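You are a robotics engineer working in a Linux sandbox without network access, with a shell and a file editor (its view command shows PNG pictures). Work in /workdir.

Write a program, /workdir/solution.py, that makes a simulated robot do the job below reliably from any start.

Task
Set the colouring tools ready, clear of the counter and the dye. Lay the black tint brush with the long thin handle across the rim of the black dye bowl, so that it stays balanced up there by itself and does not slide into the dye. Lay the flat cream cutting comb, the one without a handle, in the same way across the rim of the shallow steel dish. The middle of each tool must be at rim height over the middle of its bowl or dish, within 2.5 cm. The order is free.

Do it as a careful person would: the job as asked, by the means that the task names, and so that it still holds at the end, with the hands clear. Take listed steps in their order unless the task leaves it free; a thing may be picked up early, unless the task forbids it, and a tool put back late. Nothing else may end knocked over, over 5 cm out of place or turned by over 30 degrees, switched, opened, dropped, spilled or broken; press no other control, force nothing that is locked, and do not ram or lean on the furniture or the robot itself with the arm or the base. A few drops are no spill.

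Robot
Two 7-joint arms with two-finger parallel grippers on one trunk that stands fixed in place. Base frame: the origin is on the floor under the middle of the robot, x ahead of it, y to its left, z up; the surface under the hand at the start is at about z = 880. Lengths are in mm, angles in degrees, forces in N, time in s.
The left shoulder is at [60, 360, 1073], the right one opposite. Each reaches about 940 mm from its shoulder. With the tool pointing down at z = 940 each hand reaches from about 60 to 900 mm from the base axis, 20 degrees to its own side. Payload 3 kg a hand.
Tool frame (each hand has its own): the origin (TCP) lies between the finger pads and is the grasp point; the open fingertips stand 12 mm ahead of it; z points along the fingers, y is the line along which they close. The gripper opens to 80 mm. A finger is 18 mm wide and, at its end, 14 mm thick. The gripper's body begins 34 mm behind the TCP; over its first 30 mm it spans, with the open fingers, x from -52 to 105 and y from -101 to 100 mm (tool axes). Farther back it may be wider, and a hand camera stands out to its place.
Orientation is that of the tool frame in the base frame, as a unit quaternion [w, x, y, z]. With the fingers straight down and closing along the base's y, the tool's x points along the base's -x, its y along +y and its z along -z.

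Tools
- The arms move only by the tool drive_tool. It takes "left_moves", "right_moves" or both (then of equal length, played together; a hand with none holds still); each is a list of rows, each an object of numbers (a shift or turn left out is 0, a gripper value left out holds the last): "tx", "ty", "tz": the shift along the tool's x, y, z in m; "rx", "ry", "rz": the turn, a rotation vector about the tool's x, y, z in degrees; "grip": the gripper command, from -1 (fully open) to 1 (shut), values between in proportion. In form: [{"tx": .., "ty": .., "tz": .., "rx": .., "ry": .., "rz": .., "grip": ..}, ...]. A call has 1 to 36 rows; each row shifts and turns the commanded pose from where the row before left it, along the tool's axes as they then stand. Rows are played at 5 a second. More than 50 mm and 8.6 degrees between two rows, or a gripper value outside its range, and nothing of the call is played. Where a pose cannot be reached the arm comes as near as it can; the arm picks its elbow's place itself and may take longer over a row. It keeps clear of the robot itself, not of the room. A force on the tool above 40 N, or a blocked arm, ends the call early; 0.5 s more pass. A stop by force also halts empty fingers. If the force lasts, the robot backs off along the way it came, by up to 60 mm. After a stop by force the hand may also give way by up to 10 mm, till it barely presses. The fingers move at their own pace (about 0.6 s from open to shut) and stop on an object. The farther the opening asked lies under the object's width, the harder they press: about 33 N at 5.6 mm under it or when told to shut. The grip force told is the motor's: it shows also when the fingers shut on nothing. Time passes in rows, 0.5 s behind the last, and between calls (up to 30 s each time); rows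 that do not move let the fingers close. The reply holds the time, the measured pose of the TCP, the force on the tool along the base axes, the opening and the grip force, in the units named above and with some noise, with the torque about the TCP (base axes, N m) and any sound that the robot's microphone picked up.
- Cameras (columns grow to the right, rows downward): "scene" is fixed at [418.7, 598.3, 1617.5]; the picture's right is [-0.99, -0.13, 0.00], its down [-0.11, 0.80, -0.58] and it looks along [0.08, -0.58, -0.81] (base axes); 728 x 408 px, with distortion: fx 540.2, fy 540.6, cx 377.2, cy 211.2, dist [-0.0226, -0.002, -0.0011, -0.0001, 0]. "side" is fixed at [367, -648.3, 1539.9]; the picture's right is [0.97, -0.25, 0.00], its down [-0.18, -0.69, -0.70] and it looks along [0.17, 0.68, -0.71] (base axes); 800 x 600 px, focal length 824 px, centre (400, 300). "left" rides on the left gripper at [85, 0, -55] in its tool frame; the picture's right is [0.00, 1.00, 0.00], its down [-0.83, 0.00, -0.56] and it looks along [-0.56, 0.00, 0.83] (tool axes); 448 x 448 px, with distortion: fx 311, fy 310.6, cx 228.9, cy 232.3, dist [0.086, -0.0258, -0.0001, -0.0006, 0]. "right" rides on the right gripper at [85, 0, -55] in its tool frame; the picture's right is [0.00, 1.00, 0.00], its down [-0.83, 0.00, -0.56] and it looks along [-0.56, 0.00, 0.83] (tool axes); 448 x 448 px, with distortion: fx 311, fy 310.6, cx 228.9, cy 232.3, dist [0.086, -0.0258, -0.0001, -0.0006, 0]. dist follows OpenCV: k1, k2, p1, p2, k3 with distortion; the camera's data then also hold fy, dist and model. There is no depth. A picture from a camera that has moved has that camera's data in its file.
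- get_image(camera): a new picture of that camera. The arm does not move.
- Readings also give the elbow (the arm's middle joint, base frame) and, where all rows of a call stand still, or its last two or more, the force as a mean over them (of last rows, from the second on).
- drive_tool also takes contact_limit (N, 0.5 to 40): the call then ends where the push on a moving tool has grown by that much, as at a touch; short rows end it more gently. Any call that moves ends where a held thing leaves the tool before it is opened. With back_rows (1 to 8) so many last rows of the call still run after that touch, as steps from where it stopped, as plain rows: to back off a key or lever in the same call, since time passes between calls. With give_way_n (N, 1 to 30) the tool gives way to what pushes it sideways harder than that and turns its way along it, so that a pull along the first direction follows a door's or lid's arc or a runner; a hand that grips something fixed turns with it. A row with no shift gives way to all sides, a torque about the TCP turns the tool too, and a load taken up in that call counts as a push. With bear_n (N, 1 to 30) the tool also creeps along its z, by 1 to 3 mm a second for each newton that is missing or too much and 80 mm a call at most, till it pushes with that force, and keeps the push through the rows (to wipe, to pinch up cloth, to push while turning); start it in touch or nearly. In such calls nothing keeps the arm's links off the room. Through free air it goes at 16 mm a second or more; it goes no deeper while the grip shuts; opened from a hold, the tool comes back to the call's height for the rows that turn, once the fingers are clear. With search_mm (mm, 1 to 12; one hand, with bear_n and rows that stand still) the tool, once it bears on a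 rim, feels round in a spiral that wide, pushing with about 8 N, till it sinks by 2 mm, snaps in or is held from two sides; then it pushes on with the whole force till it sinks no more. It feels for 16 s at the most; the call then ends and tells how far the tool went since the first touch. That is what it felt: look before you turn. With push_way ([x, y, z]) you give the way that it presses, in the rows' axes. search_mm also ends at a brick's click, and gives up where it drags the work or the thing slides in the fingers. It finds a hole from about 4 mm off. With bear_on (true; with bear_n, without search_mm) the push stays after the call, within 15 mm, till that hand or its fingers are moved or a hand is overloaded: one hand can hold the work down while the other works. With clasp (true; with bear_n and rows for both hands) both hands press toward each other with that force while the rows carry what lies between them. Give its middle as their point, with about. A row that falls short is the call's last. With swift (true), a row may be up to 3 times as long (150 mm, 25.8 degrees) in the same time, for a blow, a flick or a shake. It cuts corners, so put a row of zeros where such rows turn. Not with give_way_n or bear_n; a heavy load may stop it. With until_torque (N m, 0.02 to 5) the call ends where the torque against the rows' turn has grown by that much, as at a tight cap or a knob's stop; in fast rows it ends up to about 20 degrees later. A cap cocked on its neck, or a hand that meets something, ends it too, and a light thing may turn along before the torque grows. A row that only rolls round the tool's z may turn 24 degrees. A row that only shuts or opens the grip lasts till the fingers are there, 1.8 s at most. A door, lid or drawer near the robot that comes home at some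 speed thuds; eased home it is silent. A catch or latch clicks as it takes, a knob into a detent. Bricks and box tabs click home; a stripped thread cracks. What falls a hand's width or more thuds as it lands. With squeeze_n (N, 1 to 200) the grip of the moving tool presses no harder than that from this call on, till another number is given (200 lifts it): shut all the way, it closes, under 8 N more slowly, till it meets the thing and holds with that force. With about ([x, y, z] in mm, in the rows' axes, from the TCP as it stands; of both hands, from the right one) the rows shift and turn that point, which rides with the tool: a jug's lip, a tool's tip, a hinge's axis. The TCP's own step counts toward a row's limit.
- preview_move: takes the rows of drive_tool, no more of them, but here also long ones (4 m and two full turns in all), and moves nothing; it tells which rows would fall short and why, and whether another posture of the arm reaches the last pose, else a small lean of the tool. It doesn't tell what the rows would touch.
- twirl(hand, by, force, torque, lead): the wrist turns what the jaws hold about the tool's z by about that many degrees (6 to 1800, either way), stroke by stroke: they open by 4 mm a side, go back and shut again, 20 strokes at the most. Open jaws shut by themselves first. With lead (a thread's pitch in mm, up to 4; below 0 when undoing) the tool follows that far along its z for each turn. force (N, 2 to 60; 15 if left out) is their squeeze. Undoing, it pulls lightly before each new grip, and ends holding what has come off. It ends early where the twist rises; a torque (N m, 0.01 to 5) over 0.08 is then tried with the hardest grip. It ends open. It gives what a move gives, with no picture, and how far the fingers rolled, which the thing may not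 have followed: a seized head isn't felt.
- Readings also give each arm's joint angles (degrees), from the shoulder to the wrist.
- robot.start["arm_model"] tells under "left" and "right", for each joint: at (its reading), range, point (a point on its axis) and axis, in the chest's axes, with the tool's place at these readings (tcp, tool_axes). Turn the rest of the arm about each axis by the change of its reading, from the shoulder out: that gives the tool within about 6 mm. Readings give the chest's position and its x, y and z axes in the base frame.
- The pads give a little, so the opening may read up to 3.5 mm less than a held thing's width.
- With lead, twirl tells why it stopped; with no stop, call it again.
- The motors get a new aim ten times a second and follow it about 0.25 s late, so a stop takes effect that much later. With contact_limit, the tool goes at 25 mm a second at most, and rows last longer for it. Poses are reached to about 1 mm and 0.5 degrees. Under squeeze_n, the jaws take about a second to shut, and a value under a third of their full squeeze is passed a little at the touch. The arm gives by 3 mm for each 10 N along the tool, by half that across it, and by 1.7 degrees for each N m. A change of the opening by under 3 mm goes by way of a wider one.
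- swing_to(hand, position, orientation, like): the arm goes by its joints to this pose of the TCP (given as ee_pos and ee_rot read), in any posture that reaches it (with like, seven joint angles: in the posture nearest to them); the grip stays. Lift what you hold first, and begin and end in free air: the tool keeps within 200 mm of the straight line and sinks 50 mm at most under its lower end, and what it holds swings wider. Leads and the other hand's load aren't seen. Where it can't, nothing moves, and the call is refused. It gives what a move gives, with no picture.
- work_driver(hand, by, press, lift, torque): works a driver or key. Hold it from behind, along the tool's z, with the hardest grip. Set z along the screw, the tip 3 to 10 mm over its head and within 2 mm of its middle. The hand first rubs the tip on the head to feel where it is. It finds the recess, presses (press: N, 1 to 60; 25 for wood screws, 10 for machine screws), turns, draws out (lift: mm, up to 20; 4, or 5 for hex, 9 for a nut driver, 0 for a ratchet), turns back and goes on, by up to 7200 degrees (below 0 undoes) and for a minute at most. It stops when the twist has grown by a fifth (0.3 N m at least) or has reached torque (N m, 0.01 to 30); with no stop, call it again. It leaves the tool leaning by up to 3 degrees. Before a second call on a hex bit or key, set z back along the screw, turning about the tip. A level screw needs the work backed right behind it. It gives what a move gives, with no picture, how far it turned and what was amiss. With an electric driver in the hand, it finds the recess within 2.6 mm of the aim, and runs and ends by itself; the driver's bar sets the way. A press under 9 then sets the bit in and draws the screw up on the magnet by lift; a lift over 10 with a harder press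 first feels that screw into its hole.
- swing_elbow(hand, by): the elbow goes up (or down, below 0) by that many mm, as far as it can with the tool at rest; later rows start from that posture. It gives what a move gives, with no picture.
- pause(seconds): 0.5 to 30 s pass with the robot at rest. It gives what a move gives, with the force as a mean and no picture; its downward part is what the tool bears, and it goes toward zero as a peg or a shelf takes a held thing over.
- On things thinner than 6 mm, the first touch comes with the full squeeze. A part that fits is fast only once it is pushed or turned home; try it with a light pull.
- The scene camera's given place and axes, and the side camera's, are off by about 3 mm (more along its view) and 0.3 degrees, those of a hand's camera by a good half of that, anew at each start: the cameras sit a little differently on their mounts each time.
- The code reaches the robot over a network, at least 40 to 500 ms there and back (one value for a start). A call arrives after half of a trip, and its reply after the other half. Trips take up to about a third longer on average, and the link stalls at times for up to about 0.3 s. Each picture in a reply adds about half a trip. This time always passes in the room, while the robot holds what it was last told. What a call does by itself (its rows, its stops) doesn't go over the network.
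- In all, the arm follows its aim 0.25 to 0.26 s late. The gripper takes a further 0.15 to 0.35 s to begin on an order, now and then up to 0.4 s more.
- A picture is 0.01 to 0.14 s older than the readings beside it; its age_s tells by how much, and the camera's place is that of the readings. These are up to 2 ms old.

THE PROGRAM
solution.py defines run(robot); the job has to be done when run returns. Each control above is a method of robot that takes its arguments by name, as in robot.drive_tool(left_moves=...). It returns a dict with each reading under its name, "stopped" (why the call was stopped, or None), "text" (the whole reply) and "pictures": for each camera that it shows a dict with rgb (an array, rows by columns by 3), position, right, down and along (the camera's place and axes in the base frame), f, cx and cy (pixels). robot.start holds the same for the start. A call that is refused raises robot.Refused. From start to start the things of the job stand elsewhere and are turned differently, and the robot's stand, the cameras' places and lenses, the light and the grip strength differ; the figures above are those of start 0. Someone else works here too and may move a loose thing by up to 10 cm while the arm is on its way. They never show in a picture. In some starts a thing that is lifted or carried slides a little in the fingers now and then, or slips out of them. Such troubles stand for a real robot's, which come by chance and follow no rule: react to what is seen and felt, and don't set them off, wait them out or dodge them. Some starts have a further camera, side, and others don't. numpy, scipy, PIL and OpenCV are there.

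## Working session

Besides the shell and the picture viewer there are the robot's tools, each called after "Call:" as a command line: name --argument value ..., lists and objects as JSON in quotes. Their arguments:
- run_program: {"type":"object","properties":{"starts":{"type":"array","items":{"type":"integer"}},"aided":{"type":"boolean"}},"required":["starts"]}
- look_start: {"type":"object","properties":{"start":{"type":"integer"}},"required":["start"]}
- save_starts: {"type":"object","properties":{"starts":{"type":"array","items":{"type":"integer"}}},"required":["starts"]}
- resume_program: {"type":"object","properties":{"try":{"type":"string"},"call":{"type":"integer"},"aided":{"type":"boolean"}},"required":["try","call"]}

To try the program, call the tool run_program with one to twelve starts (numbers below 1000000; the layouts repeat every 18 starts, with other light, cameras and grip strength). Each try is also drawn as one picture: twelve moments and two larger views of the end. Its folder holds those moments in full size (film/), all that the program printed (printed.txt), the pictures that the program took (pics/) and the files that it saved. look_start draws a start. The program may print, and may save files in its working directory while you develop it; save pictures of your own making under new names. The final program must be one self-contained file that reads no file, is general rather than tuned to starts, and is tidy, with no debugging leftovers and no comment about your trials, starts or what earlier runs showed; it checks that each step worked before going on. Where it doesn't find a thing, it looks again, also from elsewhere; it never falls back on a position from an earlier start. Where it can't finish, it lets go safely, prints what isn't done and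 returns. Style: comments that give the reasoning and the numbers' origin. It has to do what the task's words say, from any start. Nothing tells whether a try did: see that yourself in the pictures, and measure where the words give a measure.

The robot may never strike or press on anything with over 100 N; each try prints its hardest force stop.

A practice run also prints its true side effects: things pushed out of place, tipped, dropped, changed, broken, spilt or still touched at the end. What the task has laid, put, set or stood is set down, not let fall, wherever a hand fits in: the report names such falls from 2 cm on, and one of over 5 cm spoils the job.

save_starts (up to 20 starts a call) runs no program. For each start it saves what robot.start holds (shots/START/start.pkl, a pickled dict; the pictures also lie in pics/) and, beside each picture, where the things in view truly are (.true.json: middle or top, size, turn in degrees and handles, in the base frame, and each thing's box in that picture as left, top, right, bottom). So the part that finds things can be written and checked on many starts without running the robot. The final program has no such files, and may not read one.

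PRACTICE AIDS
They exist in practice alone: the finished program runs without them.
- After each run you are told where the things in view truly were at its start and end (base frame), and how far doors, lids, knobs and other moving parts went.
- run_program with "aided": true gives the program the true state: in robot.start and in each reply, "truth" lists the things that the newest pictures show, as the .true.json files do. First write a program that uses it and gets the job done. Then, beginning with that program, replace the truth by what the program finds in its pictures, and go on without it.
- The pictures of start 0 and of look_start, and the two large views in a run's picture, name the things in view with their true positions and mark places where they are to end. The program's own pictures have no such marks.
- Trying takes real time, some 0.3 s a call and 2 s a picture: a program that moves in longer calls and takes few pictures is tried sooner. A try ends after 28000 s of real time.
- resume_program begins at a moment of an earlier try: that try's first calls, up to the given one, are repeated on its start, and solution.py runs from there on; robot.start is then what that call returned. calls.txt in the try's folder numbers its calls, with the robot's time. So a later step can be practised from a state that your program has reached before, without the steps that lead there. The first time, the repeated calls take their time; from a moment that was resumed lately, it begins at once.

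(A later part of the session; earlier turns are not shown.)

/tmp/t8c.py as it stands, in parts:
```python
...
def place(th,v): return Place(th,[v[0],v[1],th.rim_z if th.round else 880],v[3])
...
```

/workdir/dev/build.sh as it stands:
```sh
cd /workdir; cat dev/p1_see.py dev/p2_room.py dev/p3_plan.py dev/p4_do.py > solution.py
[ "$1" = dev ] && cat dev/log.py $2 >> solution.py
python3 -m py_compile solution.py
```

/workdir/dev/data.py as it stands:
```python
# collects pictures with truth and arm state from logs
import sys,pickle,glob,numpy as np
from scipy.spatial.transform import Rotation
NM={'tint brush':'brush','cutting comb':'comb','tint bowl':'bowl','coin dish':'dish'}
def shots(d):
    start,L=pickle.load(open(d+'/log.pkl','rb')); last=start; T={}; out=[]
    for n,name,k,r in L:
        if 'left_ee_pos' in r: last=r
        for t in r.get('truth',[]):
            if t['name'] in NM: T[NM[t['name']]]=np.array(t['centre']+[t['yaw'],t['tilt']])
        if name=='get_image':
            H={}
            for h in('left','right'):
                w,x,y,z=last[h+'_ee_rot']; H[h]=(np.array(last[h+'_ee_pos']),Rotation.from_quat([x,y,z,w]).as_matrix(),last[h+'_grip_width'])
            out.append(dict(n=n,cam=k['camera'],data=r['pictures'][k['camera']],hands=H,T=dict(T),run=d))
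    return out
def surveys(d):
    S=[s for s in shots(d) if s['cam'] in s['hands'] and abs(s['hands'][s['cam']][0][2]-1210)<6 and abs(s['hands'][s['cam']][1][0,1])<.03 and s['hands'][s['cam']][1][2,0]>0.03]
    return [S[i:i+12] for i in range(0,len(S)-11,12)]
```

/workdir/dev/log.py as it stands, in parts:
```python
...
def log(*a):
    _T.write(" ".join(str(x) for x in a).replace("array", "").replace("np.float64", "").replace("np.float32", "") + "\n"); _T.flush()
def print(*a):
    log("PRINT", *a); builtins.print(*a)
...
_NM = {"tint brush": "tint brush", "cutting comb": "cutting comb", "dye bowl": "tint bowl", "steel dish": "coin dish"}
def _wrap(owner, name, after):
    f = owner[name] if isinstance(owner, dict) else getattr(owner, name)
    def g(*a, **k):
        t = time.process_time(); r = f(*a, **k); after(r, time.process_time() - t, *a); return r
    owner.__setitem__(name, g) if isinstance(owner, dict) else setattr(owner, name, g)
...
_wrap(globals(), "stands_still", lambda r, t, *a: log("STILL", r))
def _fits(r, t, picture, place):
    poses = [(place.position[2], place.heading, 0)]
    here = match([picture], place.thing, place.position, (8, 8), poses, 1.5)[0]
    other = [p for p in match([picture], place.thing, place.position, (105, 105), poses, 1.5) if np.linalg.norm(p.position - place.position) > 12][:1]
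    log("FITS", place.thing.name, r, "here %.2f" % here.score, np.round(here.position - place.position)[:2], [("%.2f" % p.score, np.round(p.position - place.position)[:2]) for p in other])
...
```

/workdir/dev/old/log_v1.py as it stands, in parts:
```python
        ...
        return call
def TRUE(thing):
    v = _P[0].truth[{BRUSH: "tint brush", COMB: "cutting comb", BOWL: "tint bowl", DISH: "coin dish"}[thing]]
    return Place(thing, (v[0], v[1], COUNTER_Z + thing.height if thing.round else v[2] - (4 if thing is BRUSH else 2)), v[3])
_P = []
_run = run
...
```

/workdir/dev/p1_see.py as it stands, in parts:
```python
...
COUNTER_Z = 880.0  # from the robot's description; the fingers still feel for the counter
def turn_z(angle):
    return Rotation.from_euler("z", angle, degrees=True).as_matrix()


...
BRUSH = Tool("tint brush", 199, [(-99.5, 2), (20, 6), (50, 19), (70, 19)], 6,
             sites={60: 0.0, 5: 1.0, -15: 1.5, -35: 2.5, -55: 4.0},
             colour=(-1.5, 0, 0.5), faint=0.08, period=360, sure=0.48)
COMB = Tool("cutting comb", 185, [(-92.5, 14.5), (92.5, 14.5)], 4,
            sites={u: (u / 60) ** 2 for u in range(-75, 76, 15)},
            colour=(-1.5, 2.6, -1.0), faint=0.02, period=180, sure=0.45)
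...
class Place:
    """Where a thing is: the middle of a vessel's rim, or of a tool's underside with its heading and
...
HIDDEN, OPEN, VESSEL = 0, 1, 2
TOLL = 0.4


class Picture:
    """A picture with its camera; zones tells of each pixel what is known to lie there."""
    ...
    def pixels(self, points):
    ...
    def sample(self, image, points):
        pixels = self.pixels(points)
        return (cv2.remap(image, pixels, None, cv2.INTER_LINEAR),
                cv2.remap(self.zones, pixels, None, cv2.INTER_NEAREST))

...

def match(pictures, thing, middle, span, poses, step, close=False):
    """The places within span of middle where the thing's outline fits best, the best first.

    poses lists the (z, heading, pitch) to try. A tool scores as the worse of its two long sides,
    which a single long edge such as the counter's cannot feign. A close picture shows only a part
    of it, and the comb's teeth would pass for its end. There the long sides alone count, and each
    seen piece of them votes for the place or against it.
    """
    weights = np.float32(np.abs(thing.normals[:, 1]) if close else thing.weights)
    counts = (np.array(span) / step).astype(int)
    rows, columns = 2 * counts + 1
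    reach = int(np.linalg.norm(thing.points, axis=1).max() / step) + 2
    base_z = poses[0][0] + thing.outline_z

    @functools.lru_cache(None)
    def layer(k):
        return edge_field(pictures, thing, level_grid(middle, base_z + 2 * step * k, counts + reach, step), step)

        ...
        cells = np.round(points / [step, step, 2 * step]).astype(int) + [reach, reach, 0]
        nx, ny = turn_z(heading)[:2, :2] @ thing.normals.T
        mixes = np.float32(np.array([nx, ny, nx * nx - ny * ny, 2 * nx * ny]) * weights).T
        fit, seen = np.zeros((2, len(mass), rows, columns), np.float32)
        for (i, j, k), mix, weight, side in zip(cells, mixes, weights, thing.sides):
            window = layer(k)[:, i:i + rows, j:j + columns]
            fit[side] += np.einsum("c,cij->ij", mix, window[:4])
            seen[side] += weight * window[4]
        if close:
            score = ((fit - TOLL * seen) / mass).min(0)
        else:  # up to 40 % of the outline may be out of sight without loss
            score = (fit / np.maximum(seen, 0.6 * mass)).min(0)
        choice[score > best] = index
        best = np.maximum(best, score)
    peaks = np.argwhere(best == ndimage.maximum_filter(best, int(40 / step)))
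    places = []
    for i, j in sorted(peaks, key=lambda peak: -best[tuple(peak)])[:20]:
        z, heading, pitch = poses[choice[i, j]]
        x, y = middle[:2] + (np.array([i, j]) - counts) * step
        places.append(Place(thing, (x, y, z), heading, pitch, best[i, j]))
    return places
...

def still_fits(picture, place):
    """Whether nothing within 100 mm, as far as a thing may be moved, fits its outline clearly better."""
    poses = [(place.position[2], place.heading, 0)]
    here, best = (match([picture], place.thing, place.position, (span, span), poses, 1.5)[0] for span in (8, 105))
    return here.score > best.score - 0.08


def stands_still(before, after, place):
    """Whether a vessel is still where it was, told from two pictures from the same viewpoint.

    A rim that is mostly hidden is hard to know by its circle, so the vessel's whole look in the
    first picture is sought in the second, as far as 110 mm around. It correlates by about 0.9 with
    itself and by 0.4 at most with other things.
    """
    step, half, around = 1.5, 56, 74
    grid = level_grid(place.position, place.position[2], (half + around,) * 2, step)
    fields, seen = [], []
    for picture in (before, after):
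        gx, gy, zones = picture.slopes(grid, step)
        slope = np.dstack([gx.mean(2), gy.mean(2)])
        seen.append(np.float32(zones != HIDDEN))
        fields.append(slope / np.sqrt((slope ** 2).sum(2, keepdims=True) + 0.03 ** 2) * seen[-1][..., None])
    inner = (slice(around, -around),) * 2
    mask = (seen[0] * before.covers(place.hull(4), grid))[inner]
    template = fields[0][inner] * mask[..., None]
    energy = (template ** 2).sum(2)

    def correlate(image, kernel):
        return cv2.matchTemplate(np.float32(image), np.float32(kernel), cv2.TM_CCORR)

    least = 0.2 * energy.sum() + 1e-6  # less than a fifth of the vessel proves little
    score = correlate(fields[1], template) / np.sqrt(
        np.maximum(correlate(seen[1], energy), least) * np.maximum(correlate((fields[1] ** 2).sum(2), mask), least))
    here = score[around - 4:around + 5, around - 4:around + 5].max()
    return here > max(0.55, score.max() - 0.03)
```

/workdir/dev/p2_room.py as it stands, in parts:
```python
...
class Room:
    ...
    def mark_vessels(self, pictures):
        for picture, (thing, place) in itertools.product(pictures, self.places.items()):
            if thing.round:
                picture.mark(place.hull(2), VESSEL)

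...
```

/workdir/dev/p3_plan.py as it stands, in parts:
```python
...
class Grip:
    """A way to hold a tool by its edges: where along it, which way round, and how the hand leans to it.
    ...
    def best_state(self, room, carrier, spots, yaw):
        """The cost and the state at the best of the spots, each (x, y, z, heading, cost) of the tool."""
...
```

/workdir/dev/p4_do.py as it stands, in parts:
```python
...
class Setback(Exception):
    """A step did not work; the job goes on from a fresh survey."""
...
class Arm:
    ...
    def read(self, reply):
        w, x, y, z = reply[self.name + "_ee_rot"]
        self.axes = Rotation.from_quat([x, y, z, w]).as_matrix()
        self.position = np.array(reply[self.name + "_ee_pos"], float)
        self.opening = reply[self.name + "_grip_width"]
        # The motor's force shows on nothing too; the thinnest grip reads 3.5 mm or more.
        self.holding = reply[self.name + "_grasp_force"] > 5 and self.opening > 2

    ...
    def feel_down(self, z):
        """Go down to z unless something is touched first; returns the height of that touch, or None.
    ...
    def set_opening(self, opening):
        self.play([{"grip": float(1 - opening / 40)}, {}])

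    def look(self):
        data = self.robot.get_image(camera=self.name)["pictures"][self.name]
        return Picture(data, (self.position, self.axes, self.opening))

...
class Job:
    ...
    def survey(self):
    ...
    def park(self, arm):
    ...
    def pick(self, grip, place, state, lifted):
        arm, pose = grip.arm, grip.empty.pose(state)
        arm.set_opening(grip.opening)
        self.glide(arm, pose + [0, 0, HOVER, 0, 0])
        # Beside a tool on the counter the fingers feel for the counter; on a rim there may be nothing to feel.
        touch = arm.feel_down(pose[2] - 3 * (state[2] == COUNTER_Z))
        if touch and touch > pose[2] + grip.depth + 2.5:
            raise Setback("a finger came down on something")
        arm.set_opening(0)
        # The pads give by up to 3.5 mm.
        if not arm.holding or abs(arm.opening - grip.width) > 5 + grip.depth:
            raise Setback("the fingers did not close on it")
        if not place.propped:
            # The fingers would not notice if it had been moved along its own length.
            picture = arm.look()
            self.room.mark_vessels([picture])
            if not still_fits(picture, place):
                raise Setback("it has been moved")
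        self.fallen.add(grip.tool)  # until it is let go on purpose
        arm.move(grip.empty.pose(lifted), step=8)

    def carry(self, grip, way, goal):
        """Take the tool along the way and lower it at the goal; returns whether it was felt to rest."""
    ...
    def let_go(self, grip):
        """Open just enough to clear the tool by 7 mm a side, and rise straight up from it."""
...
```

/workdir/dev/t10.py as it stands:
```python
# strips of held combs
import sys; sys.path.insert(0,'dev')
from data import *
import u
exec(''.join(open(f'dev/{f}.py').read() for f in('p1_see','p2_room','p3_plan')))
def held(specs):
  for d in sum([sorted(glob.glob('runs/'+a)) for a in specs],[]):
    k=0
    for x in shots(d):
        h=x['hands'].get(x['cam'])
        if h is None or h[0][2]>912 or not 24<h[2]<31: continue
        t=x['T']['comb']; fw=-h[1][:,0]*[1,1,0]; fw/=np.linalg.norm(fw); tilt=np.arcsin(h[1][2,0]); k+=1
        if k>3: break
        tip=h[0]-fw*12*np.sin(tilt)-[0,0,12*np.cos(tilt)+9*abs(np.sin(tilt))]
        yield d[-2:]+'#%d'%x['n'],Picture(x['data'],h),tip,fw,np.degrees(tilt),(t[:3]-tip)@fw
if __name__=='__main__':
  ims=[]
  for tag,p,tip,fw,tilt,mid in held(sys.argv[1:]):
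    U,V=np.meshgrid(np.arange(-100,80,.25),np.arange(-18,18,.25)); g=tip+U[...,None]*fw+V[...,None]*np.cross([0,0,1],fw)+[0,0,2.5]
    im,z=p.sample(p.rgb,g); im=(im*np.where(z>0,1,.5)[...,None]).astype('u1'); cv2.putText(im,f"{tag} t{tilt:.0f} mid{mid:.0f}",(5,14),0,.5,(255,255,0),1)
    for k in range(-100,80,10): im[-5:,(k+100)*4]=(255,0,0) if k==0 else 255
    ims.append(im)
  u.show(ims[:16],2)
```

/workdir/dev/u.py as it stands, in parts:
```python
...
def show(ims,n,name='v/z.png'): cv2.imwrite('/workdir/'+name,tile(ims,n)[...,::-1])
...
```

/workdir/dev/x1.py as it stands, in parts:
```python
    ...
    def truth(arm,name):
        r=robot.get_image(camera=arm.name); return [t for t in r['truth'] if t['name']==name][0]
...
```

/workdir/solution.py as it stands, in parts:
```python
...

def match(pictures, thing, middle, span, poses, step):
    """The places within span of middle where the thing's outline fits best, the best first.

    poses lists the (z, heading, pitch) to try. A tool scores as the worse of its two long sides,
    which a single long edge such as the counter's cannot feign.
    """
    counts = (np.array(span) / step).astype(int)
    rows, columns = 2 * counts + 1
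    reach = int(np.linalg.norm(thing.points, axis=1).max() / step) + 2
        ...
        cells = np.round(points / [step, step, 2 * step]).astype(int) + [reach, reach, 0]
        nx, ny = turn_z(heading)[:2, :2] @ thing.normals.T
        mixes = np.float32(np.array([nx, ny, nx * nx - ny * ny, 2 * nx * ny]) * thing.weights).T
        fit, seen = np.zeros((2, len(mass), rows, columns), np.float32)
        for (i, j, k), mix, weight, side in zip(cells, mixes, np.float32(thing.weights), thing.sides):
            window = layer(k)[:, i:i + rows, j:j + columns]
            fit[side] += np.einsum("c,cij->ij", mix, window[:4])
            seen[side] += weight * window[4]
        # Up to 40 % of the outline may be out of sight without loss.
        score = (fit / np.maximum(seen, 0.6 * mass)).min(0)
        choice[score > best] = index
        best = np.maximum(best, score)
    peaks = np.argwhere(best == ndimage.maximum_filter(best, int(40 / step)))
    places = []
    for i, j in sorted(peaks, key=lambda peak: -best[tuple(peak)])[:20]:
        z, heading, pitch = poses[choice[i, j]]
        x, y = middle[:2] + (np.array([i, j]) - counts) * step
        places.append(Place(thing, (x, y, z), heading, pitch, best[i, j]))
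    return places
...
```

View /workdir/v/z.png

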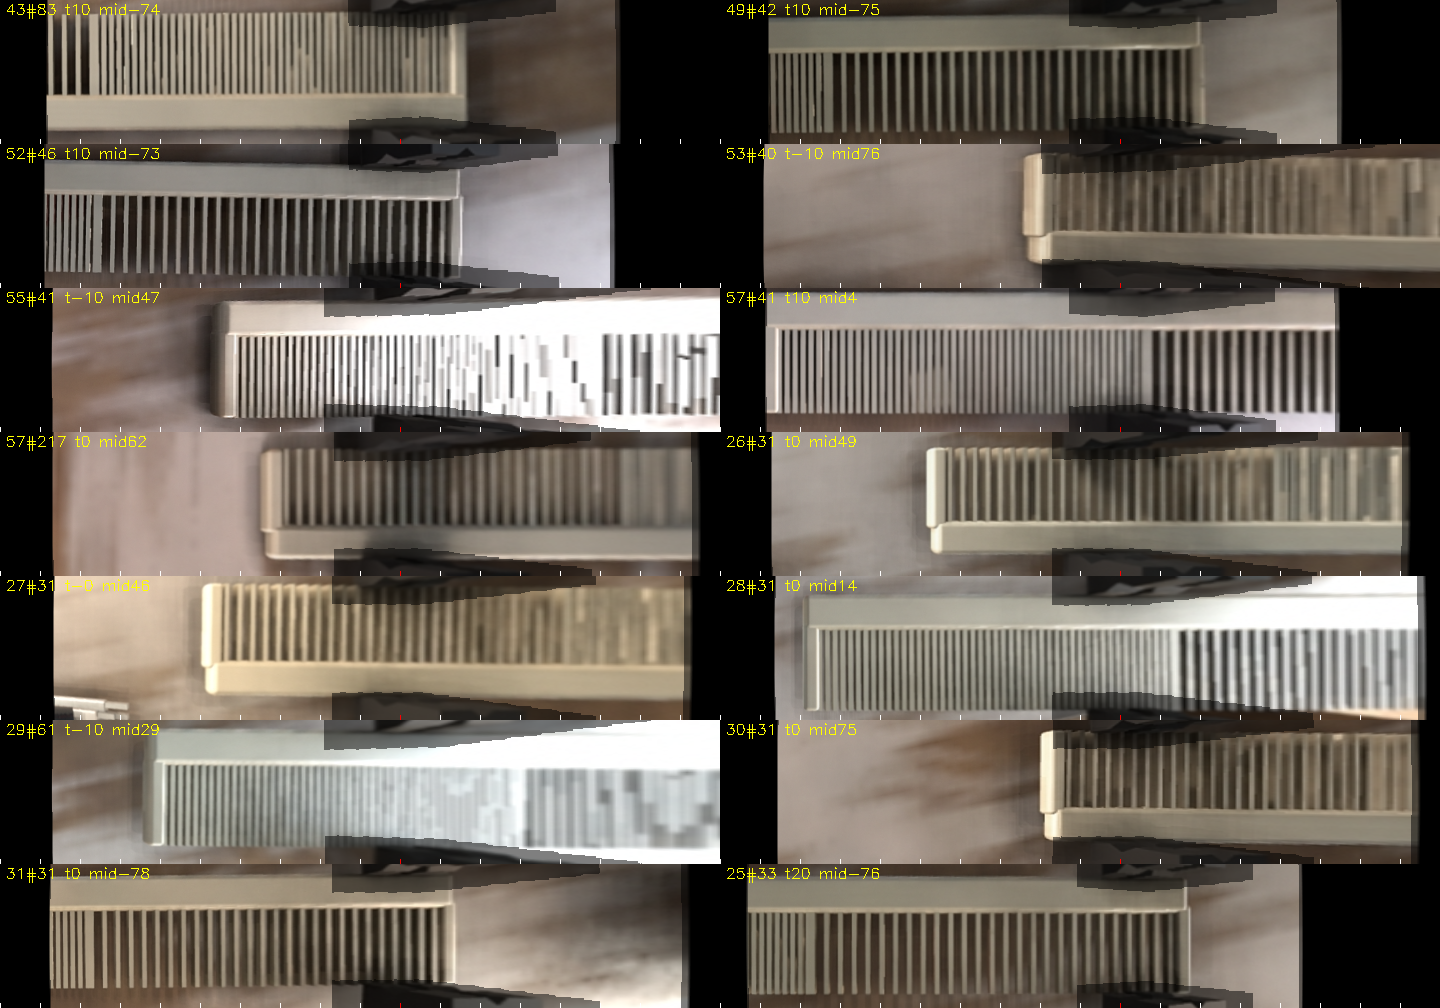

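```bash
cd /workdir && python3 - <<'EOF'
p='/workdir/dev/p1_see.py'; s=open(p).read()
# back to the plain matcher
s=s.replace('''def match(pictures, thing, middle, span, poses, step, close=False):''','''def match(pictures, thing, middle, span, poses, step):''')
s=s.replace('''cannot feign. A close picture shows only a part
    of it, and the comb's teeth would pass for its end. There the long sides alone count, and each
    seen piece of them votes for the place or against it.
    """
    weights = np.float32(np.abs(thing.normals[:, 1]) if close else thing.weights)
''','''cannot feign.
    """
    weights = np.float32(thing.weights)
''')
s=s.replace('''        if close:
            score = ((fit - TOLL * seen) / mass).min(0)
        else:  # up to 40 % of the outline may be out of sight without loss
            score = (fit / np.maximum(seen, 0.6 * mass)).min(0)
''','''        # Up to 40 % of the outline may be out of sight without loss.
        score = (fit / np.maximum(seen, 0.6 * mass)).min(0)
''').replace("TOLL = 0.4\n","")
s=s.replace("def stands_still(before",'''def teeth_misfit(picture, place):
    """Over how many mm the teeth of the comb in the fingers belie its place along its own axis.

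    From so close the camera shows only the 90 mm or so on its side of the fingers sharply. They hold
    an end of the comb, or else its middle, where the teeth change from 3.3 to 1.9 mm apart.
    """
    step = 0.25
    u = np.arange(-200, 200, step)
    grid = place.position + np.dstack(np.broadcast_arrays(u[:, None], np.arange(-8, 9), 3)) @ place.axes.T
    strip, zones = picture.sample(picture.log, grid)
    pixels_per_mm = np.linalg.norm(np.gradient(picture.pixels(grid[:, 8]), step, axis=0), axis=1)
    sharp = ndimage.binary_erosion((zones[:, 8] != HIDDEN) & (pixels_per_mm > 2), iterations=int(2 / step))
    shade = strip.mean((1, 2))
    shade -= ndimage.gaussian_filter1d(shade, 1.5 / step)
    # How strongly the shade ripples at either pitch; wood stays well under 0.005.
    ripples = [np.abs(ndimage.gaussian_filter1d(shade * np.exp(2j * np.pi * u / pitch), 2 / step)) for pitch in (3.3, 1.9)]
    coarse, fine = (ripple / (sum(ripples) + 0.005) * sharp * step for ripple in ripples)
    bare = sharp * step - coarse - fine
    middles = np.arange(-105, 106)
    d = u - middles[:, None]
    fits = np.max([np.where(np.abs(d) > COMB.length / 2, bare, np.where(d * way > 0, coarse, fine)).sum(1)
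                   for way in (-1, 1)], axis=0)
    return fits.max() - fits[np.abs(middles) <= 7].max()


def stands_still(before''')
open(p,'w').write(s)
EOF
cat > dev/t11.py <<'EOF'
import sys; sys.path.insert(0,'dev')
from t10 import *
S=(-100,-90,-80,-60,-40,-25,-15,-4,0,4,15,25,40,60,80,90,100)
print(' '*22,' '.join('%4d'%s for s in S))
for tag,p,tip,fw,tilt,mid in held(sys.argv[2:]):
    h=np.degrees(np.arctan2(fw[1],fw[0])); b=float(sys.argv[1])
    if b: p.log=np.log(cv2.GaussianBlur(p.rgb.astype('f4'),(0,0),b)+10+np.random.randn(448,448,3).astype('f4').clip(-2,2)*3)
    print('%-7s t%3.0f mid%4.0f  '%(tag,tilt,mid),' '.join('%4.1f'%teeth_misfit(p,Place(COMB,tip+fw*(mid+s),h)) if abs(mid+s)<82 else '    ' for s in S))
    if 0:
        u_=np.arange(-200,200,.25); g=tip+u_[:,None,None]*fw+[0,0,3]; s_=p.sample(p.log,g)[0].mean((1,2)); F=np.abs(np.fft.rfft((s_-ndimage.gaussian_filter1d(s_,8))*((u_>-85)&(u_<10)),8192)); print('   pitch',.25*8192/F.argmax())
EOF
python3 dev/t11.py 0 '008*' '006*' 004_start25;  python3 dev/t11.py 1.0 '008*' '006*' 004_start25; sed 's/if 0:/if 1:/' dev/t11.py > /tmp/t11.py; python3 /tmp/t11.py 0 '008*' '006*' | grep pitch | tr '\n' ' '
```

```text
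                       -100  -90  -80  -60  -40  -25  -15   -4    0    4   15   25   40   60   80   90  100
43#83   t 10 mid -74                                       0.0  0.0  0.0  8.1 18.5 28.2 13.2  3.2  3.2  9.2
49#42   t 10 mid -75                                       0.0  0.0  0.0  4.1 13.2 24.9 32.5 16.0 12.1 12.1
52#46   t 10 mid -73                                       0.0  0.0  0.0 10.8 17.7 28.2 26.9 14.2 14.0 16.4
53#40   t-10 mid  76   30.7 30.7 30.7 23.9  8.8  0.5  0.0  0.7  3.0  3.1                                   
55#41   t-10 mid  47   12.6 12.6 14.3 18.6 18.1  6.7  0.5  0.0  0.0  0.3  6.5 15.7                         
57#41   t 10 mid   4             21.4 37.8 27.1 14.8  6.2  0.0  0.0  0.0  9.7 27.4 46.9 64.9               
57#217  t  0 mid  62   27.0 28.3 28.0 19.2 12.2  5.3  0.0  0.0  0.4  2.2  8.8                              
26#31   t  0 mid  49   17.4 18.2 21.4 17.9 14.8  4.4  0.0  0.0  0.4  2.7  9.6 18.2                         
27#31   t -0 mid  46   15.5 16.1 19.8 19.6 14.2  5.5  0.0  0.0  0.0  1.5  8.4 17.0                         
28#31   t  0 mid  14         0.0  1.3 19.0 16.7  3.7  1.6  1.6  1.6  2.4  7.8 15.7 29.2 46.7               
29#61   t-10 mid  29    0.7  0.4  1.6  7.2  4.8  4.8  1.1  0.0  0.0  0.1  4.9 13.8 26.6                    
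30#31   t  0 mid  75   35.9 36.1 31.4 25.8 13.0  3.3  0.0  0.0  0.7  2.9                                   
31#31   t  0 mid -78                                       0.0  0.0  0.0  5.6 11.7 21.2 11.4  3.6  3.6  5.9
25#33   t 20 mid -76                                       0.0  0.0  0.0  4.1 16.3 26.1 34.0 20.7 19.5 21.0
                       -100  -90  -80  -60  -40  -25  -15   -4    0    4   15   25   40   60   80   90  100
43#83   t 10 mid -74                                       0.0  0.0  0.0  9.5 20.1 23.3 10.1  3.6  3.6 10.0
49#42   t 10 mid -75                                       0.0  0.0  0.0  4.8 15.1 28.6 34.6 17.5 13.2 13.2
52#46   t 10 mid -73                                       0.0  0.0  0.0 12.1 20.3 33.3 31.0 14.8 14.5 16.2
53#40   t-10 mid  76   32.1 32.1 32.1 25.2 10.5  1.1  0.0  0.6  2.9  3.1                                   
55#41   t-10 mid  47   11.9 11.9 12.8 18.1 17.6  7.2  0.8  0.0  0.0  0.1  5.1 13.8                         
57#41   t 10 mid   4             21.2 37.1 24.3 13.1  5.2  0.0  0.0  0.0  9.9 27.0 46.1 63.4               
57#217  t  0 mid  62   26.1 28.4 29.0 19.9 13.2  5.5  0.0  0.0  0.3  2.2  8.9                              
26#31   t  0 mid  49   18.1 19.5 23.3 18.8 15.6  4.8  0.0  0.0  0.5  2.9  9.9 18.6                         
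27#31   t -0 mid  46   15.0 16.6 20.8 18.6 13.3  5.6  0.0  0.0  0.0  1.7  8.6 17.2                         
28#31   t  0 mid  14         0.0  1.0 18.3 14.3  3.3  1.7  1.7  1.7  2.4  7.6 15.1 28.1 44.2               
29#61   t-10 mid  29    0.8  0.5  1.3  7.3  5.3  5.3  1.2  0.0  0.0  0.1  4.4 12.8 23.8                    
30#31   t  0 mid  75   33.5 36.0 29.6 24.9 12.8  3.4  0.0  0.0  0.5  2.9                                   
31#31   t  0 mid -78                                       0.0  0.0  0.0  6.2 13.2 24.6 11.2  3.3  3.3  5.7
25#33   t 20 mid -76                                       0.0  0.0  0.0  5.2 17.5 29.9 36.0 20.6 19.3 20.4
   pitch 1.9104477611940298    pitch 3.3684210526315788    pitch 3.2768    pitch 3.3684210526315788    pitch 1.9266227657572907    pitch 1.9711260827718962    pitch 3.230283911671924    pitch 3.1077389984825494    pitch 3.2050078247261347    pitch 1.8998144712430427    pitch 1.9068901303538175    pitch 3.220125786163522    pitch 3.2715654952076676 
```

```bash
cd /workdir && cat > /tmp/t12.py <<'EOF'
import sys; sys.path.insert(0,'dev')
from t10 import *
ims=[]
for tag,p,tip,fw,tilt,mid in held(sys.argv[1:]):
    step=.25; U=np.arange(-100,80,step); side=np.cross([0,0,1],fw)
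    g=tip+U[:,None,None]*fw+np.arange(-8,9)[None,:,None]*side+[0,0,3]
    strip,z=p.sample(p.log,g); ppm=np.linalg.norm(np.gradient(p.pixels(g[:,8]),step,axis=0),axis=1); sharp=(z[:,8]>0)&(ppm>2)
    sh=strip.mean((1,2)); sh-=ndimage.gaussian_filter1d(sh,1.5/step)
    im=np.full((140,720,3),255,'u1'); im[:,~sharp]=215
    Y=lambda a:(140-(np.log10(a+1e-5)+3.5)*45).astype(int)
    for lv in(.001,.01,.1): im[Y(np.array(lv))]=170
    for pitch,c in((3.3,(255,0,0)),(1.9,(0,0,255))):
        a=np.abs(ndimage.gaussian_filter1d(sh*np.exp(2j*np.pi*U/pitch),2/step)); cv2.polylines(im,[np.c_[np.arange(720),Y(a)].astype('i4')],False,c)
    for e in(-92.5,0,92.5):
        if 0<=(mid+e+100)*4<720: im[:,int((mid+e+100)*4)]=(0,160,0)
    cv2.putText(im,f"{tag} t{tilt:.0f} mid{mid:.0f}",(560,14),0,.45,(0,0,0),1); im[-1]=0; ims.append(im)
u.show(ims,2)
EOF
python3 /tmp/t12.py '008*' '006*' 004_start25
```

```text
(no output)
```

View /workdir/v/z.png

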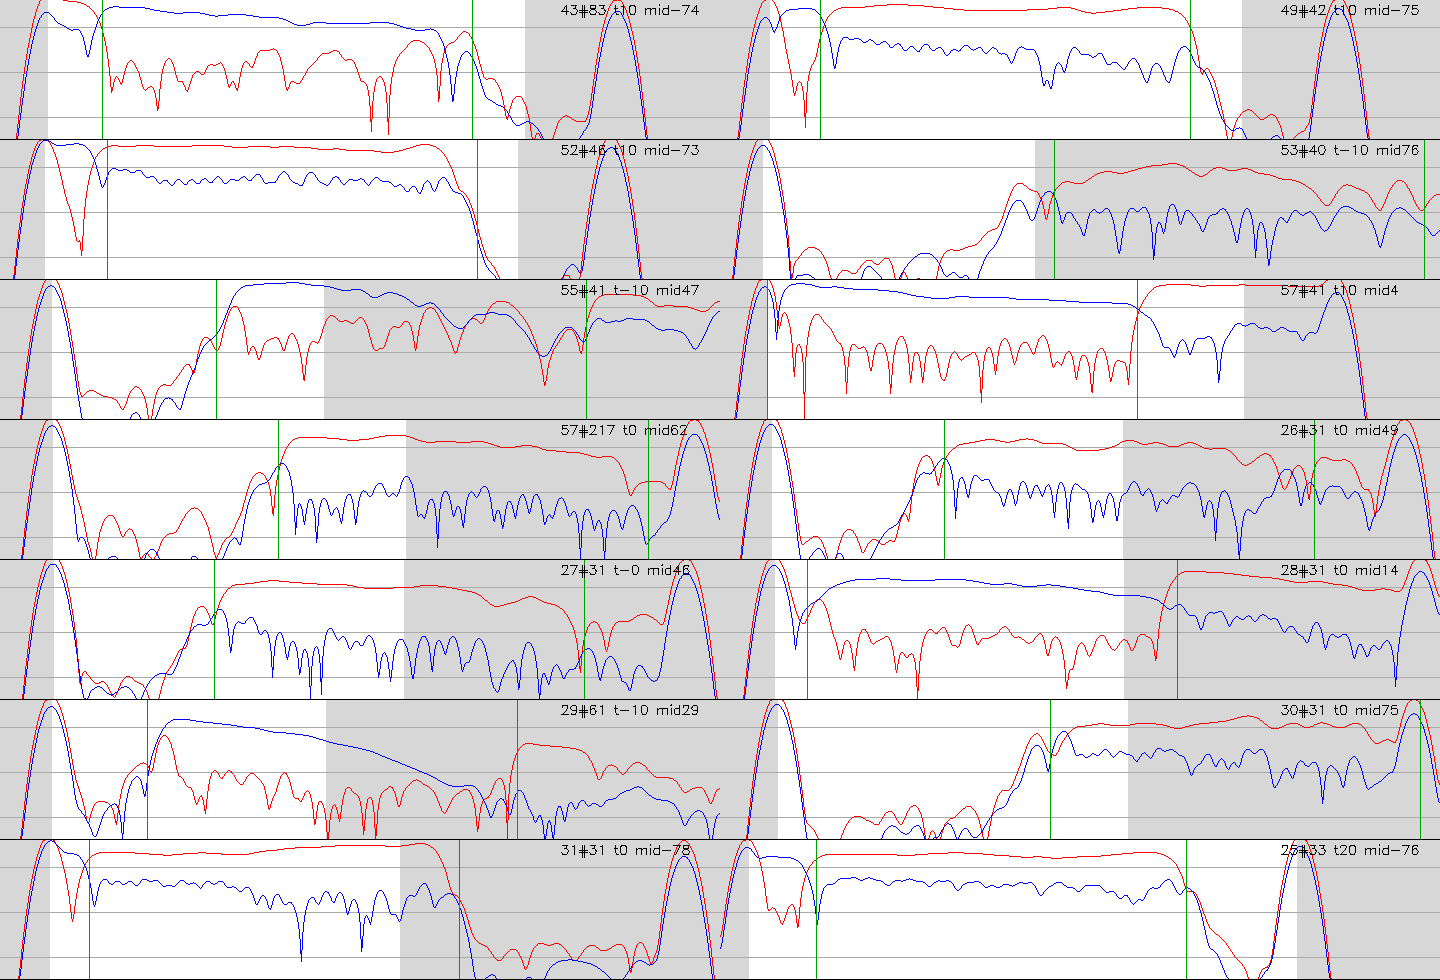

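```bash
cd /workdir && python3 - <<'EOF'
p='/workdir/dev/p1_see.py'; s=open(p).read()
a=s.index("def teeth_misfit"); b=s.index("def stands_still(before")
s=s[:a]+'''def teeth_misfit(picture, place):
    """Over how many mm the teeth of the comb in the fingers belie its place along its own axis.

    From so close the camera shows little more than the 90 mm on its side of the fingers. They hold
    an end of the comb, or else its middle, where the teeth change from 3.3 to 1.9 mm apart.
    """
    step = 0.25
    u = np.arange(-200, 200, step)
    grid = place.position + np.dstack(np.broadcast_arrays(u[:, None], np.arange(-8, 9), 3)) @ place.axes.T
    strip, zones = picture.sample(picture.log, grid)
    # The fine teeth need 3 pixels each to show.
    pixels_per_mm = np.linalg.norm(np.gradient(picture.pixels(grid[:, 8]), step, axis=0), axis=1)
    sharp = ndimage.binary_erosion((zones[:, 8] != HIDDEN) & (pixels_per_mm > 1.6), iterations=4)
    slope = np.gradient(strip.mean((1, 2)), step) * sharp
    coarse, fine = (np.abs(ndimage.gaussian_filter1d(slope * np.exp(1j * w * u), 2 / step)) / w
                    for w in 2 * np.pi / np.array([3.3, 1.9]))
    # Teeth ripple the log shade by about 0.1, and wood by a hundredth of that.
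    seen = np.sign(coarse - fine) * (np.maximum(coarse, fine) > 0.02)
    shifts = np.arange(-105, 106)
    along = u - shifts[:, None]
    expected = np.sign(along) * (np.abs(along) < COMB.length / 2)
    misfits = np.min([((way * expected != seen) & sharp).sum(1) * step for way in (-1, 1)], axis=0)
    return misfits[np.abs(shifts) <= 7].min() - misfits.min()


'''+s[b:]
open(p,'w').write(s)
EOF
python3 dev/t11.py 0 '008*' '006*' 004_start25;  python3 dev/t11.py 1.0 '008*' '006*' 004_start25
```

```text
                       -100  -90  -80  -60  -40  -25  -15   -4    0    4   15   25   40   60   80   90  100
43#83   t 10 mid -74                                       0.0  0.0  0.0 15.8 35.8 65.8 54.0 36.0 36.0 45.5
49#42   t 10 mid -75                                       0.0  0.0  0.0 12.5 32.5 62.5 71.5 51.5 45.5 45.5
52#46   t 10 mid -73                                       0.0  0.0  0.0 21.0 41.0 69.5 67.2 47.2 45.0 48.0
53#40   t-10 mid  76   59.8 60.2 60.0 41.0 21.0  6.0  0.0  0.0  4.0  7.2                                   
55#41   t-10 mid  47   37.8 37.8 44.2 40.8 31.2 16.2  6.2  0.0  0.0  0.0  8.5 18.5                         
57#41   t 10 mid   4             47.8 61.2 33.0 18.0  8.0  0.0  0.0  0.0 13.0 33.0 63.0 89.5               
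57#217  t  0 mid  62   48.2 50.5 55.5 61.2 26.0 11.0  1.0  0.0  0.0  1.2  9.2                              
26#31   t  0 mid  49   34.2 37.5 44.0 62.0 32.5 10.0  0.0  0.0  0.0  4.0 13.2 23.2                         
27#31   t -0 mid  46   33.5 34.5 44.5 64.2 38.0 12.5  2.5  0.0  0.0  2.0 13.0 23.0                         
28#31   t  0 mid  14        14.5 17.0 37.0 32.2 17.2  7.2  0.0  0.0  0.8 18.5 29.5 44.5 64.5               
29#61   t-10 mid  29   23.8 23.8 28.5 42.0 23.8 19.0  9.0  0.0  0.0  0.0  7.0 17.0 32.0                    
30#31   t  0 mid  75   59.8 62.8 66.2 47.8 25.5 10.5  0.5  0.0  0.0  4.0                                   
31#31   t  0 mid -78                                       0.0  0.0  0.0 17.5 27.5 42.5 39.0 19.0 15.8 17.5
25#33   t 20 mid -76                                       0.0  0.0  0.0 12.0 32.0 55.8 58.0 38.0 35.2 37.5
                       -100  -90  -80  -60  -40  -25  -15   -4    0    4   15   25   40   60   80   90  100
43#83   t 10 mid -74                                       0.0  0.0  0.0 15.8 35.8 65.8 48.5 36.2 36.2 46.0
49#42   t 10 mid -75                                       0.0  0.0  0.0 13.0 33.0 63.0 71.2 51.2 45.2 45.2
52#46   t 10 mid -73                                       0.0  0.0  1.2 23.2 43.2 71.8 67.0 47.0 45.8 50.0
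53#40   t-10 mid  76   62.2 62.2 62.2 43.5 23.5  8.5  1.5  0.0  0.0  0.0                                   
55#41   t-10 mid  47   41.2 41.2 43.2 41.2 34.0 19.0  9.0  0.0  0.0  0.0  5.2 15.2                         
57#41   t 10 mid   4             47.5 60.5 32.2 17.2  7.2  0.0  0.0  0.0 13.0 33.0 63.0 88.5               
57#217  t  0 mid  62   51.2 52.8 59.0 64.2 29.0 14.0  4.0  0.0  0.0  0.0  8.0                              
26#31   t  0 mid  49   34.2 37.5 44.5 62.0 32.5 10.0  0.0  0.0  0.0  4.0 13.5 23.5                         
27#31   t -0 mid  46   34.0 34.8 43.5 63.2 37.0 13.0  3.0  0.0  0.0  2.0 10.5 20.5                         
28#31   t  0 mid  14        14.5 16.8 36.8 17.2  3.2  3.2  0.0  0.0  1.0 17.8 28.8 43.8 63.8               
29#61   t-10 mid  29   23.8 23.8 25.8 23.8 23.8 19.0  9.0  0.0  0.0  0.0  5.2 15.2 26.2                    
30#31   t  0 mid  75   60.2 63.0 68.8 48.2 26.0 11.0  1.0  0.0  0.0  2.2                                   
31#31   t  0 mid -78                                       0.0  0.0  0.0 18.2 28.2 43.2 39.5 19.5 16.0 18.0
25#33   t 20 mid -76                                       0.0  0.0  0.0 14.0 34.0 57.8 61.5 41.5 39.0 39.5
```

```bash
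cd /workdir && cat > dev/t9.py <<'EOF'
# pre-shut check test: margin when the tool is believed to be s mm from where it is
import sys; sys.path.insert(0,'dev')
from data import *
import u
exec(''.join(open(f'dev/{f}.py').read() for f in('p1_see','p2_room','p3_plan')))
ims=[]
for d in sum([sorted(glob.glob('runs/'+a)) for a in sys.argv[1:]],[]):
    for x in shots(d):
        h=x['hands'].get(x['cam'])
        if h is None or h[0][2]>912 or h[2]<30: continue
        nm,th=('brush',BRUSH) if h[2]>58 or h[2]<40 else ('comb',COMB); t=x['T'][nm]
        if t[2]>890 or np.linalg.norm(t[:2]-h[0][:2])>110 or 36.5<h[2]<38.5: continue
        p=Picture(x['data'],h); pos=np.r_[t[:2],880]; ax=turn_z(t[3])[:,0]; fw=-np.sign(ax@h[1][:,0]); poses=[(880,t[3],0)]
        S=(-80,-50,-30,-20,-4,0,4,20,30,50,80)
        if th is COMB: b=0; m=[teeth_misfit(p,Place(th,pos+ax*fw*s+turn_z(t[3])[:,1]*4,t[3]+1))/100 for s in S]
        else:
            b=match([p],th,pos,(105,105),poses,1.5)[0].score; m=[b-match([p],th,pos+ax*fw*s,(8,8),poses,1.5)[0].score for s in S]
        print(d[-10:],x['n'],nm[:4],'z%.0f t%3.0f mid%4.0f'%(h[0][2],np.degrees(np.arcsin(h[1][2,0])),(pos-h[0])@ax*fw),'best %.2f'%b,' '.join('%3.0f'%(100*a) for a in m))
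EOF
OMP_NUM_THREADS=1 python3 dev/t9.py '004*' '005*' '006*'
```

```text
04_start18 28 comb z905 t  0 mid  36 best 0.00  33  56  28  10   0   0   0  12  22  43  73
04_start18 62 comb z906 t  0 mid  38 best 0.00  34  54  26   9   0   0   1  14  24  44  74
04_start18 96 comb z908 t  0 mid  38 best 0.00  33  56  27  10   0   0   0  12  22  43  73
04_start18 140 brus z907 t  0 mid  56 best 0.56  58  33  27  35   1   0   1  22  28  38  45
04_start25 28 comb z908 t 20 mid -79 best 0.00  90  60  40  21   0   0   0  20  40  77  59
04_start25 135 brus z907 t -0 mid  58 best 0.53  55  29  22  28   2   0   1  19  35  35  43
06_start26 27 comb z905 t  0 mid  50 best 0.00  42  51  16   6   0   0   3  16  26  46  68
06_start26 70 brus z907 t  0 mid  62 best 0.52  44  23  18  24   1   0  -0  29  36  32  46
06_start27 27 comb z905 t  0 mid  47 best 0.00  45  58  23  13   0   0   0  12  22  42  68
06_start27 70 brus z907 t -0 mid  64 best 0.57  44  28  22  31   1   0   1  32  37  35  52
06_start28 27 comb z905 t  0 mid  14 best 0.00   9  41  24  14   0   0   0  22  32  52  82
06_start28 70 brus z907 t -0 mid  60 best 0.55  46  26  16  27   0   0  -1  25  36  34  46
06_start29 57 comb z908 t-10 mid  32 best 0.00  20  30  20  11   0   0   0  11  21  41  40
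06_start29 100 brus z906 t  0 mid  60 best 0.57  52  32  23  28   1   0  -0  22  38  38  50
06_start30 27 comb z906 t  0 mid  74 best 0.00  69  41  22  12   0   0   0  11  21  38  38
06_start30 70 brus z905 t  0 mid  56 best 0.56  45  29  23  30  -1   0  -0  28  41  35  48
06_start31 27 comb z905 t -0 mid -78 best 0.00  79  49  29  19   0   0   0  20  30  49  19
06_start31 70 brus z908 t -0 mid  56 best 0.54  47  28  18  21  -1   0  -0  21  31  28  40
```

```bash
cd /workdir && python3 - <<'EOF'
p='/workdir/dev/p1_see.py'; s=open(p).read()
a=s.index("def still_fits"); b=s.index("def teeth_misfit"); c=s.index("def stands_still(before")
s=s[:a]+s[b:c]+'''def still_fits(picture, place):
    """Whether no place within 100 mm, as far as a thing may be moved, fits a picture clearly better.
    The margins are about half of what a shift by 25 mm makes."""
    if place.thing is COMB:  # its outline is the same all along
        return teeth_misfit(picture, place) < 9
    poses = [(place.position[2], place.heading, 0)]
    here, best = (match([picture], place.thing, place.position, (span, span), poses, 1.5)[0] for span in (8, 105))
    return here.score > best.score - 0.1


'''+s[c:]
s=s.replace("of the comb in the fingers belie","of the comb between the fingers belie")
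open(p,'w').write(s)
p='/workdir/dev/p4_do.py'; s=open(p).read()
a=s.index("        arm.set_opening(0)\n"); b=s.index("        self.fallen.add(grip.tool)")
s=s[:a]+'''        if not place.propped:
            # The fingers would not notice if someone had moved it along its own length meanwhile.
            picture = arm.look()
            self.room.mark_vessels([picture])
            if not still_fits(picture, place):
                raise Setback("it has been moved")
        arm.set_opening(0)
        if not arm.holding or abs(arm.opening - grip.width) > 5 + grip.depth:  # the pads give by up to 3.5 mm
            raise Setback("the fingers did not close on it")
'''+s[b:]
open(p,'w').write(s)
p='/workdir/dev/log.py'; s=open(p).read()
s=s.replace('''def _fits(r, t, picture, place):
''','''def _fits(r, t, picture, place):
    if place.thing is COMB: return log("FITS comb", r, teeth_misfit(picture, place))
''')
s=s.replace('def _wrap(','''def TRUE(thing):
    v = _P[0].truth[_NM[thing.name]]
    return Place(thing, (v[0], v[1], thing.rim_z if thing.round else v[2] - (4 if thing is BRUSH else 2)), v[3])
def _wrap(''',1)
open(p,'w').write(s)
EOF
cat > dev/x3.py <<'EOF'
def _run(robot):
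    job = Job(robot); job.survey(); arm = job.arms[1]; room = job.room; room.places.pop(BRUSH)
    for site, flip, tilt in ((85, 180, 0), (70, 180, -20), (5, 180, 0), (-35, 180, 0), (-75, 180, 10), (-90, 180, 20), (85, 0, 20)):
        robot.get_image(camera="scene"); arm.look()
        place = TRUE(BRUSH); place.position[2] = 880
        grip = Grip(arm, place, site, flip, tilt)
        cost, state = grip.best_state(room, grip.empty, np.array([[*place.position, place.heading, 0]]), 0)
        log("SITE", site, flip, tilt, "cost", cost, "width", grip.width, place.position)
        if np.isinf(cost): continue
        try:
            way = np.vstack([np.linspace(state, state + [-10, -70, 0, 15], 5), np.linspace(state + [-10, -70, 0, 15], state, 5)]) + [0, 0, 30, 0]
            job.pick(grip, place, state, way[0]); arm.look()
            job.carry(grip, way, state)
        except Setback as s:
            log("SETBACK", s)
            if arm.holding: arm.feel_down(COUNTER_Z + grip.loaded.tcp[2] - 3)
        job.let_go(grip)
    job.park(arm)
EOF
sh dev/build.sh dev dev/x3.py
```

```text
(no output)
```

Call:
run_program --starts '[41,42]' --aided true

```text
start 41: the program ran to its end; ended at 173 s after 103 calls; force stops 0; side effects: tint brush lies in tint bowl, not on its rim; picture: runs/009_start41/film.png
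truly, at the start (base frame, mm): tint brush middle [650.0, -230.0, 884.0], turned -90.0 degrees; tint bowl middle [780.0, -180.0, 908.0], turned -90.0 degrees; cutting comb middle [587.0, 265.0, 882.0], turned -78.0 degrees; coin dish middle [831.0, -6.0, 895.0], turned 80.0 degrees; pomade lid middle [829.0, 235.0, 1071.0], turned -90.0 degrees; lid middle [815.0, 154.0, 1004.0], turned -124.0 degrees; pomade tin middle [829.0, 235.0, 1057.0], turned -90.0 degrees; tin lid middle [835.0, 244.0, 1037.0], turned -122.0 degrees; alum stick middle [858.0, 288.0, 1056.0], turned -90.0 degrees; lotion bottle middle [815.0, 154.0, 944.0], turned -124.0 degrees; orange hair clip jaw middle [639.0, 52.0, 892.0], turned to -0.0 degrees (shut 0.0, open 30.0); milk powder tin middle [835.0, 244.0, 959.0], turned -122.0 degrees; hair clip middle [640.0, 50.0, 881.0], turned -65.0 degrees; hair spray can button middle [932.0, 117.0, 1149.0], slid to -0.0 (shut 0.0, open 3.0); lid middle [828.0, 386.0, 1010.0], turned -119.0 degrees; hair spray can middle [932.0, 117.0, 1010.0], turned -123.0 degrees
truly, at the end (base frame, mm): tint brush middle [651.0, -231.0, 884.0], turned -91.0 degrees; tint bowl middle [780.0, -180.0, 908.0], turned -90.0 degrees; cutting comb middle [587.0, 265.0, 882.0], turned -78.0 degrees; coin dish middle [831.0, -6.0, 895.0], turned 80.0 degrees; black hair clipper switch middle [640.0, 534.0, 920.0], slid to -0.0 (shut 0.0, open 9.0); black hair clipper middle [650.0, 482.0, 900.0], turned -170.0 degrees; power adapter middle [508.0, -414.0, 848.0], turned -90.0 degrees; lamp plug middle [513.0, -468.0, 850.0], turned -90.0 degrees; black hair clipper taper lever middle [681.0, 464.0, 907.0], turned to -0.0 degrees (shut 0.0, open 50.0); power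 strip switch middle [529.0, -317.0, 849.0], turned to 14.0 degrees (shut -14.0, open 14.0); phone charger middle [506.0, -357.0, 838.0], turned -90.0 degrees; lid middle [828.0, 386.0, 1010.0], turned -119.0 degrees; pomade lid middle [829.0, 235.0, 1071.0], turned -90.0 degrees; pomade tin middle [829.0, 235.0, 1057.0], turned -90.0 degrees; alum stick middle [858.0, 288.0, 1056.0], turned -90.0 degrees; tin lid middle [835.0, 244.0, 1037.0], turned -122.0 degrees
truly, parts that move: orange hair clip jaw turns from 0 (shut) to 30 (open) degrees: -0 at the start, -0 to -0 on the way, -0 at the end; hair spray can button slides from 0 (shut) to 3 (open) mm: -0 at the start, -0 to -0 on the way, -0 at the end; power strip switch turns from -14 (shut) to 14 (open) degrees: 14 at the start, 14 to 14 on the way, 14 at the end; black hair clipper switch slides from 0 (shut) to 9 (open) mm: -0 at the start, -0 to -0 on the way, -0 at the end; black hair clipper taper lever turns from 0 (shut) to 50 (open) degrees: -0 at the start, -0 to -0 on the way, -0 at the end

start 42: the program ran to its end; ended at 184 s after 103 calls; force stops 0; side effects: tint brush lies in tint bowl, not on its rim; picture: runs/009_start42/film.png
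truly, at the start (base frame, mm): tint brush middle [600.0, -180.0, 884.0], turned -90.0 degrees; tint bowl middle [730.0, -130.0, 908.0], turned -90.0 degrees; cutting comb middle [555.0, 274.0, 882.0], turned -78.0 degrees; coin dish middle [732.0, 71.0, 895.0], turned 39.0 degrees; pomade lid middle [779.0, 285.0, 1071.0], turned -90.0 degrees; lid middle [765.0, 204.0, 1004.0], turned -124.0 degrees; pomade tin middle [779.0, 285.0, 1057.0], turned -90.0 degrees; tin lid middle [785.0, 294.0, 1037.0], turned -122.0 degrees; orange hair clip jaw middle [589.0, 102.0, 892.0], turned to -0.0 degrees (shut 0.0, open 30.0); hair clip middle [590.0, 100.0, 881.0], turned -65.0 degrees; alum stick middle [808.0, 338.0, 1056.0], turned -90.0 degrees; lotion bottle middle [765.0, 204.0, 944.0], turned -124.0 degrees; power strip switch middle [479.0, -267.0, 849.0], turned to 14.0 degrees (shut -14.0, open 14.0); milk powder tin middle [785.0, 294.0, 959.0], turned -122.0 degrees; hair spray can button middle [882.0, 167.0, 1149.0], slid to -0.0 (shut 0.0, open 3.0); lid middle [778.0, 436.0, 1010.0], turned -119.0 degrees
truly, at the end (base frame, mm): tint brush middle [600.0, -181.0, 884.0], turned -92.0 degrees; tint bowl middle [730.0, -130.0, 908.0], turned -90.0 degrees; cutting comb middle [555.0, 274.0, 882.0], turned -78.0 degrees; coin dish middle [732.0, 71.0, 895.0], turned 39.0 degrees; pomade lid middle [779.0, 285.0, 1071.0], turned -90.0 degrees; black hair clipper taper lever middle [631.0, 514.0, 907.0], turned to -0.0 degrees (shut 0.0, open 50.0); pomade tin middle [779.0, 285.0, 1057.0], turned -90.0 degrees; black hair clipper middle [600.0, 532.0, 900.0], turned -170.0 degrees; lid middle [778.0, 436.0, 1010.0], turned -119.0 degrees; black hair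 clipper switch middle [591.0, 584.0, 920.0], slid to -0.0 (shut 0.0, open 9.0); lamp plug middle [463.0, -418.0, 850.0], turned -90.0 degrees; power adapter middle [458.0, -364.0, 848.0], turned -90.0 degrees; tin lid middle [785.0, 294.0, 1037.0], turned -122.0 degrees; alum stick middle [808.0, 338.0, 1056.0], turned -90.0 degrees; phone charger middle [456.0, -307.0, 838.0], turned -90.0 degrees; power strip switch middle [479.0, -267.0, 849.0], turned to 14.0 degrees (shut -14.0, open 14.0)
truly, parts that move: orange hair clip jaw turns from 0 (shut) to 30 (open) degrees: -0 at the start, -0 to -0 on the way, -0 at the end; power strip switch turns from -14 (shut) to 14 (open) degrees: 14 at the start, 14 to 14 on the way, 14 at the end; hair spray can button slides from 0 (shut) to 3 (open) mm: -0 at the start, -0 to -0 on the way, -0 at the end; black hair clipper taper lever turns from 0 (shut) to 50 (open) degrees: -0 at the start, -0 to -0 on the way, -0 at the end; black hair clipper switch slides from 0 (shut) to 9 (open) mm: -0 at the start, -0 to -0 on the way, -0 at the end
```

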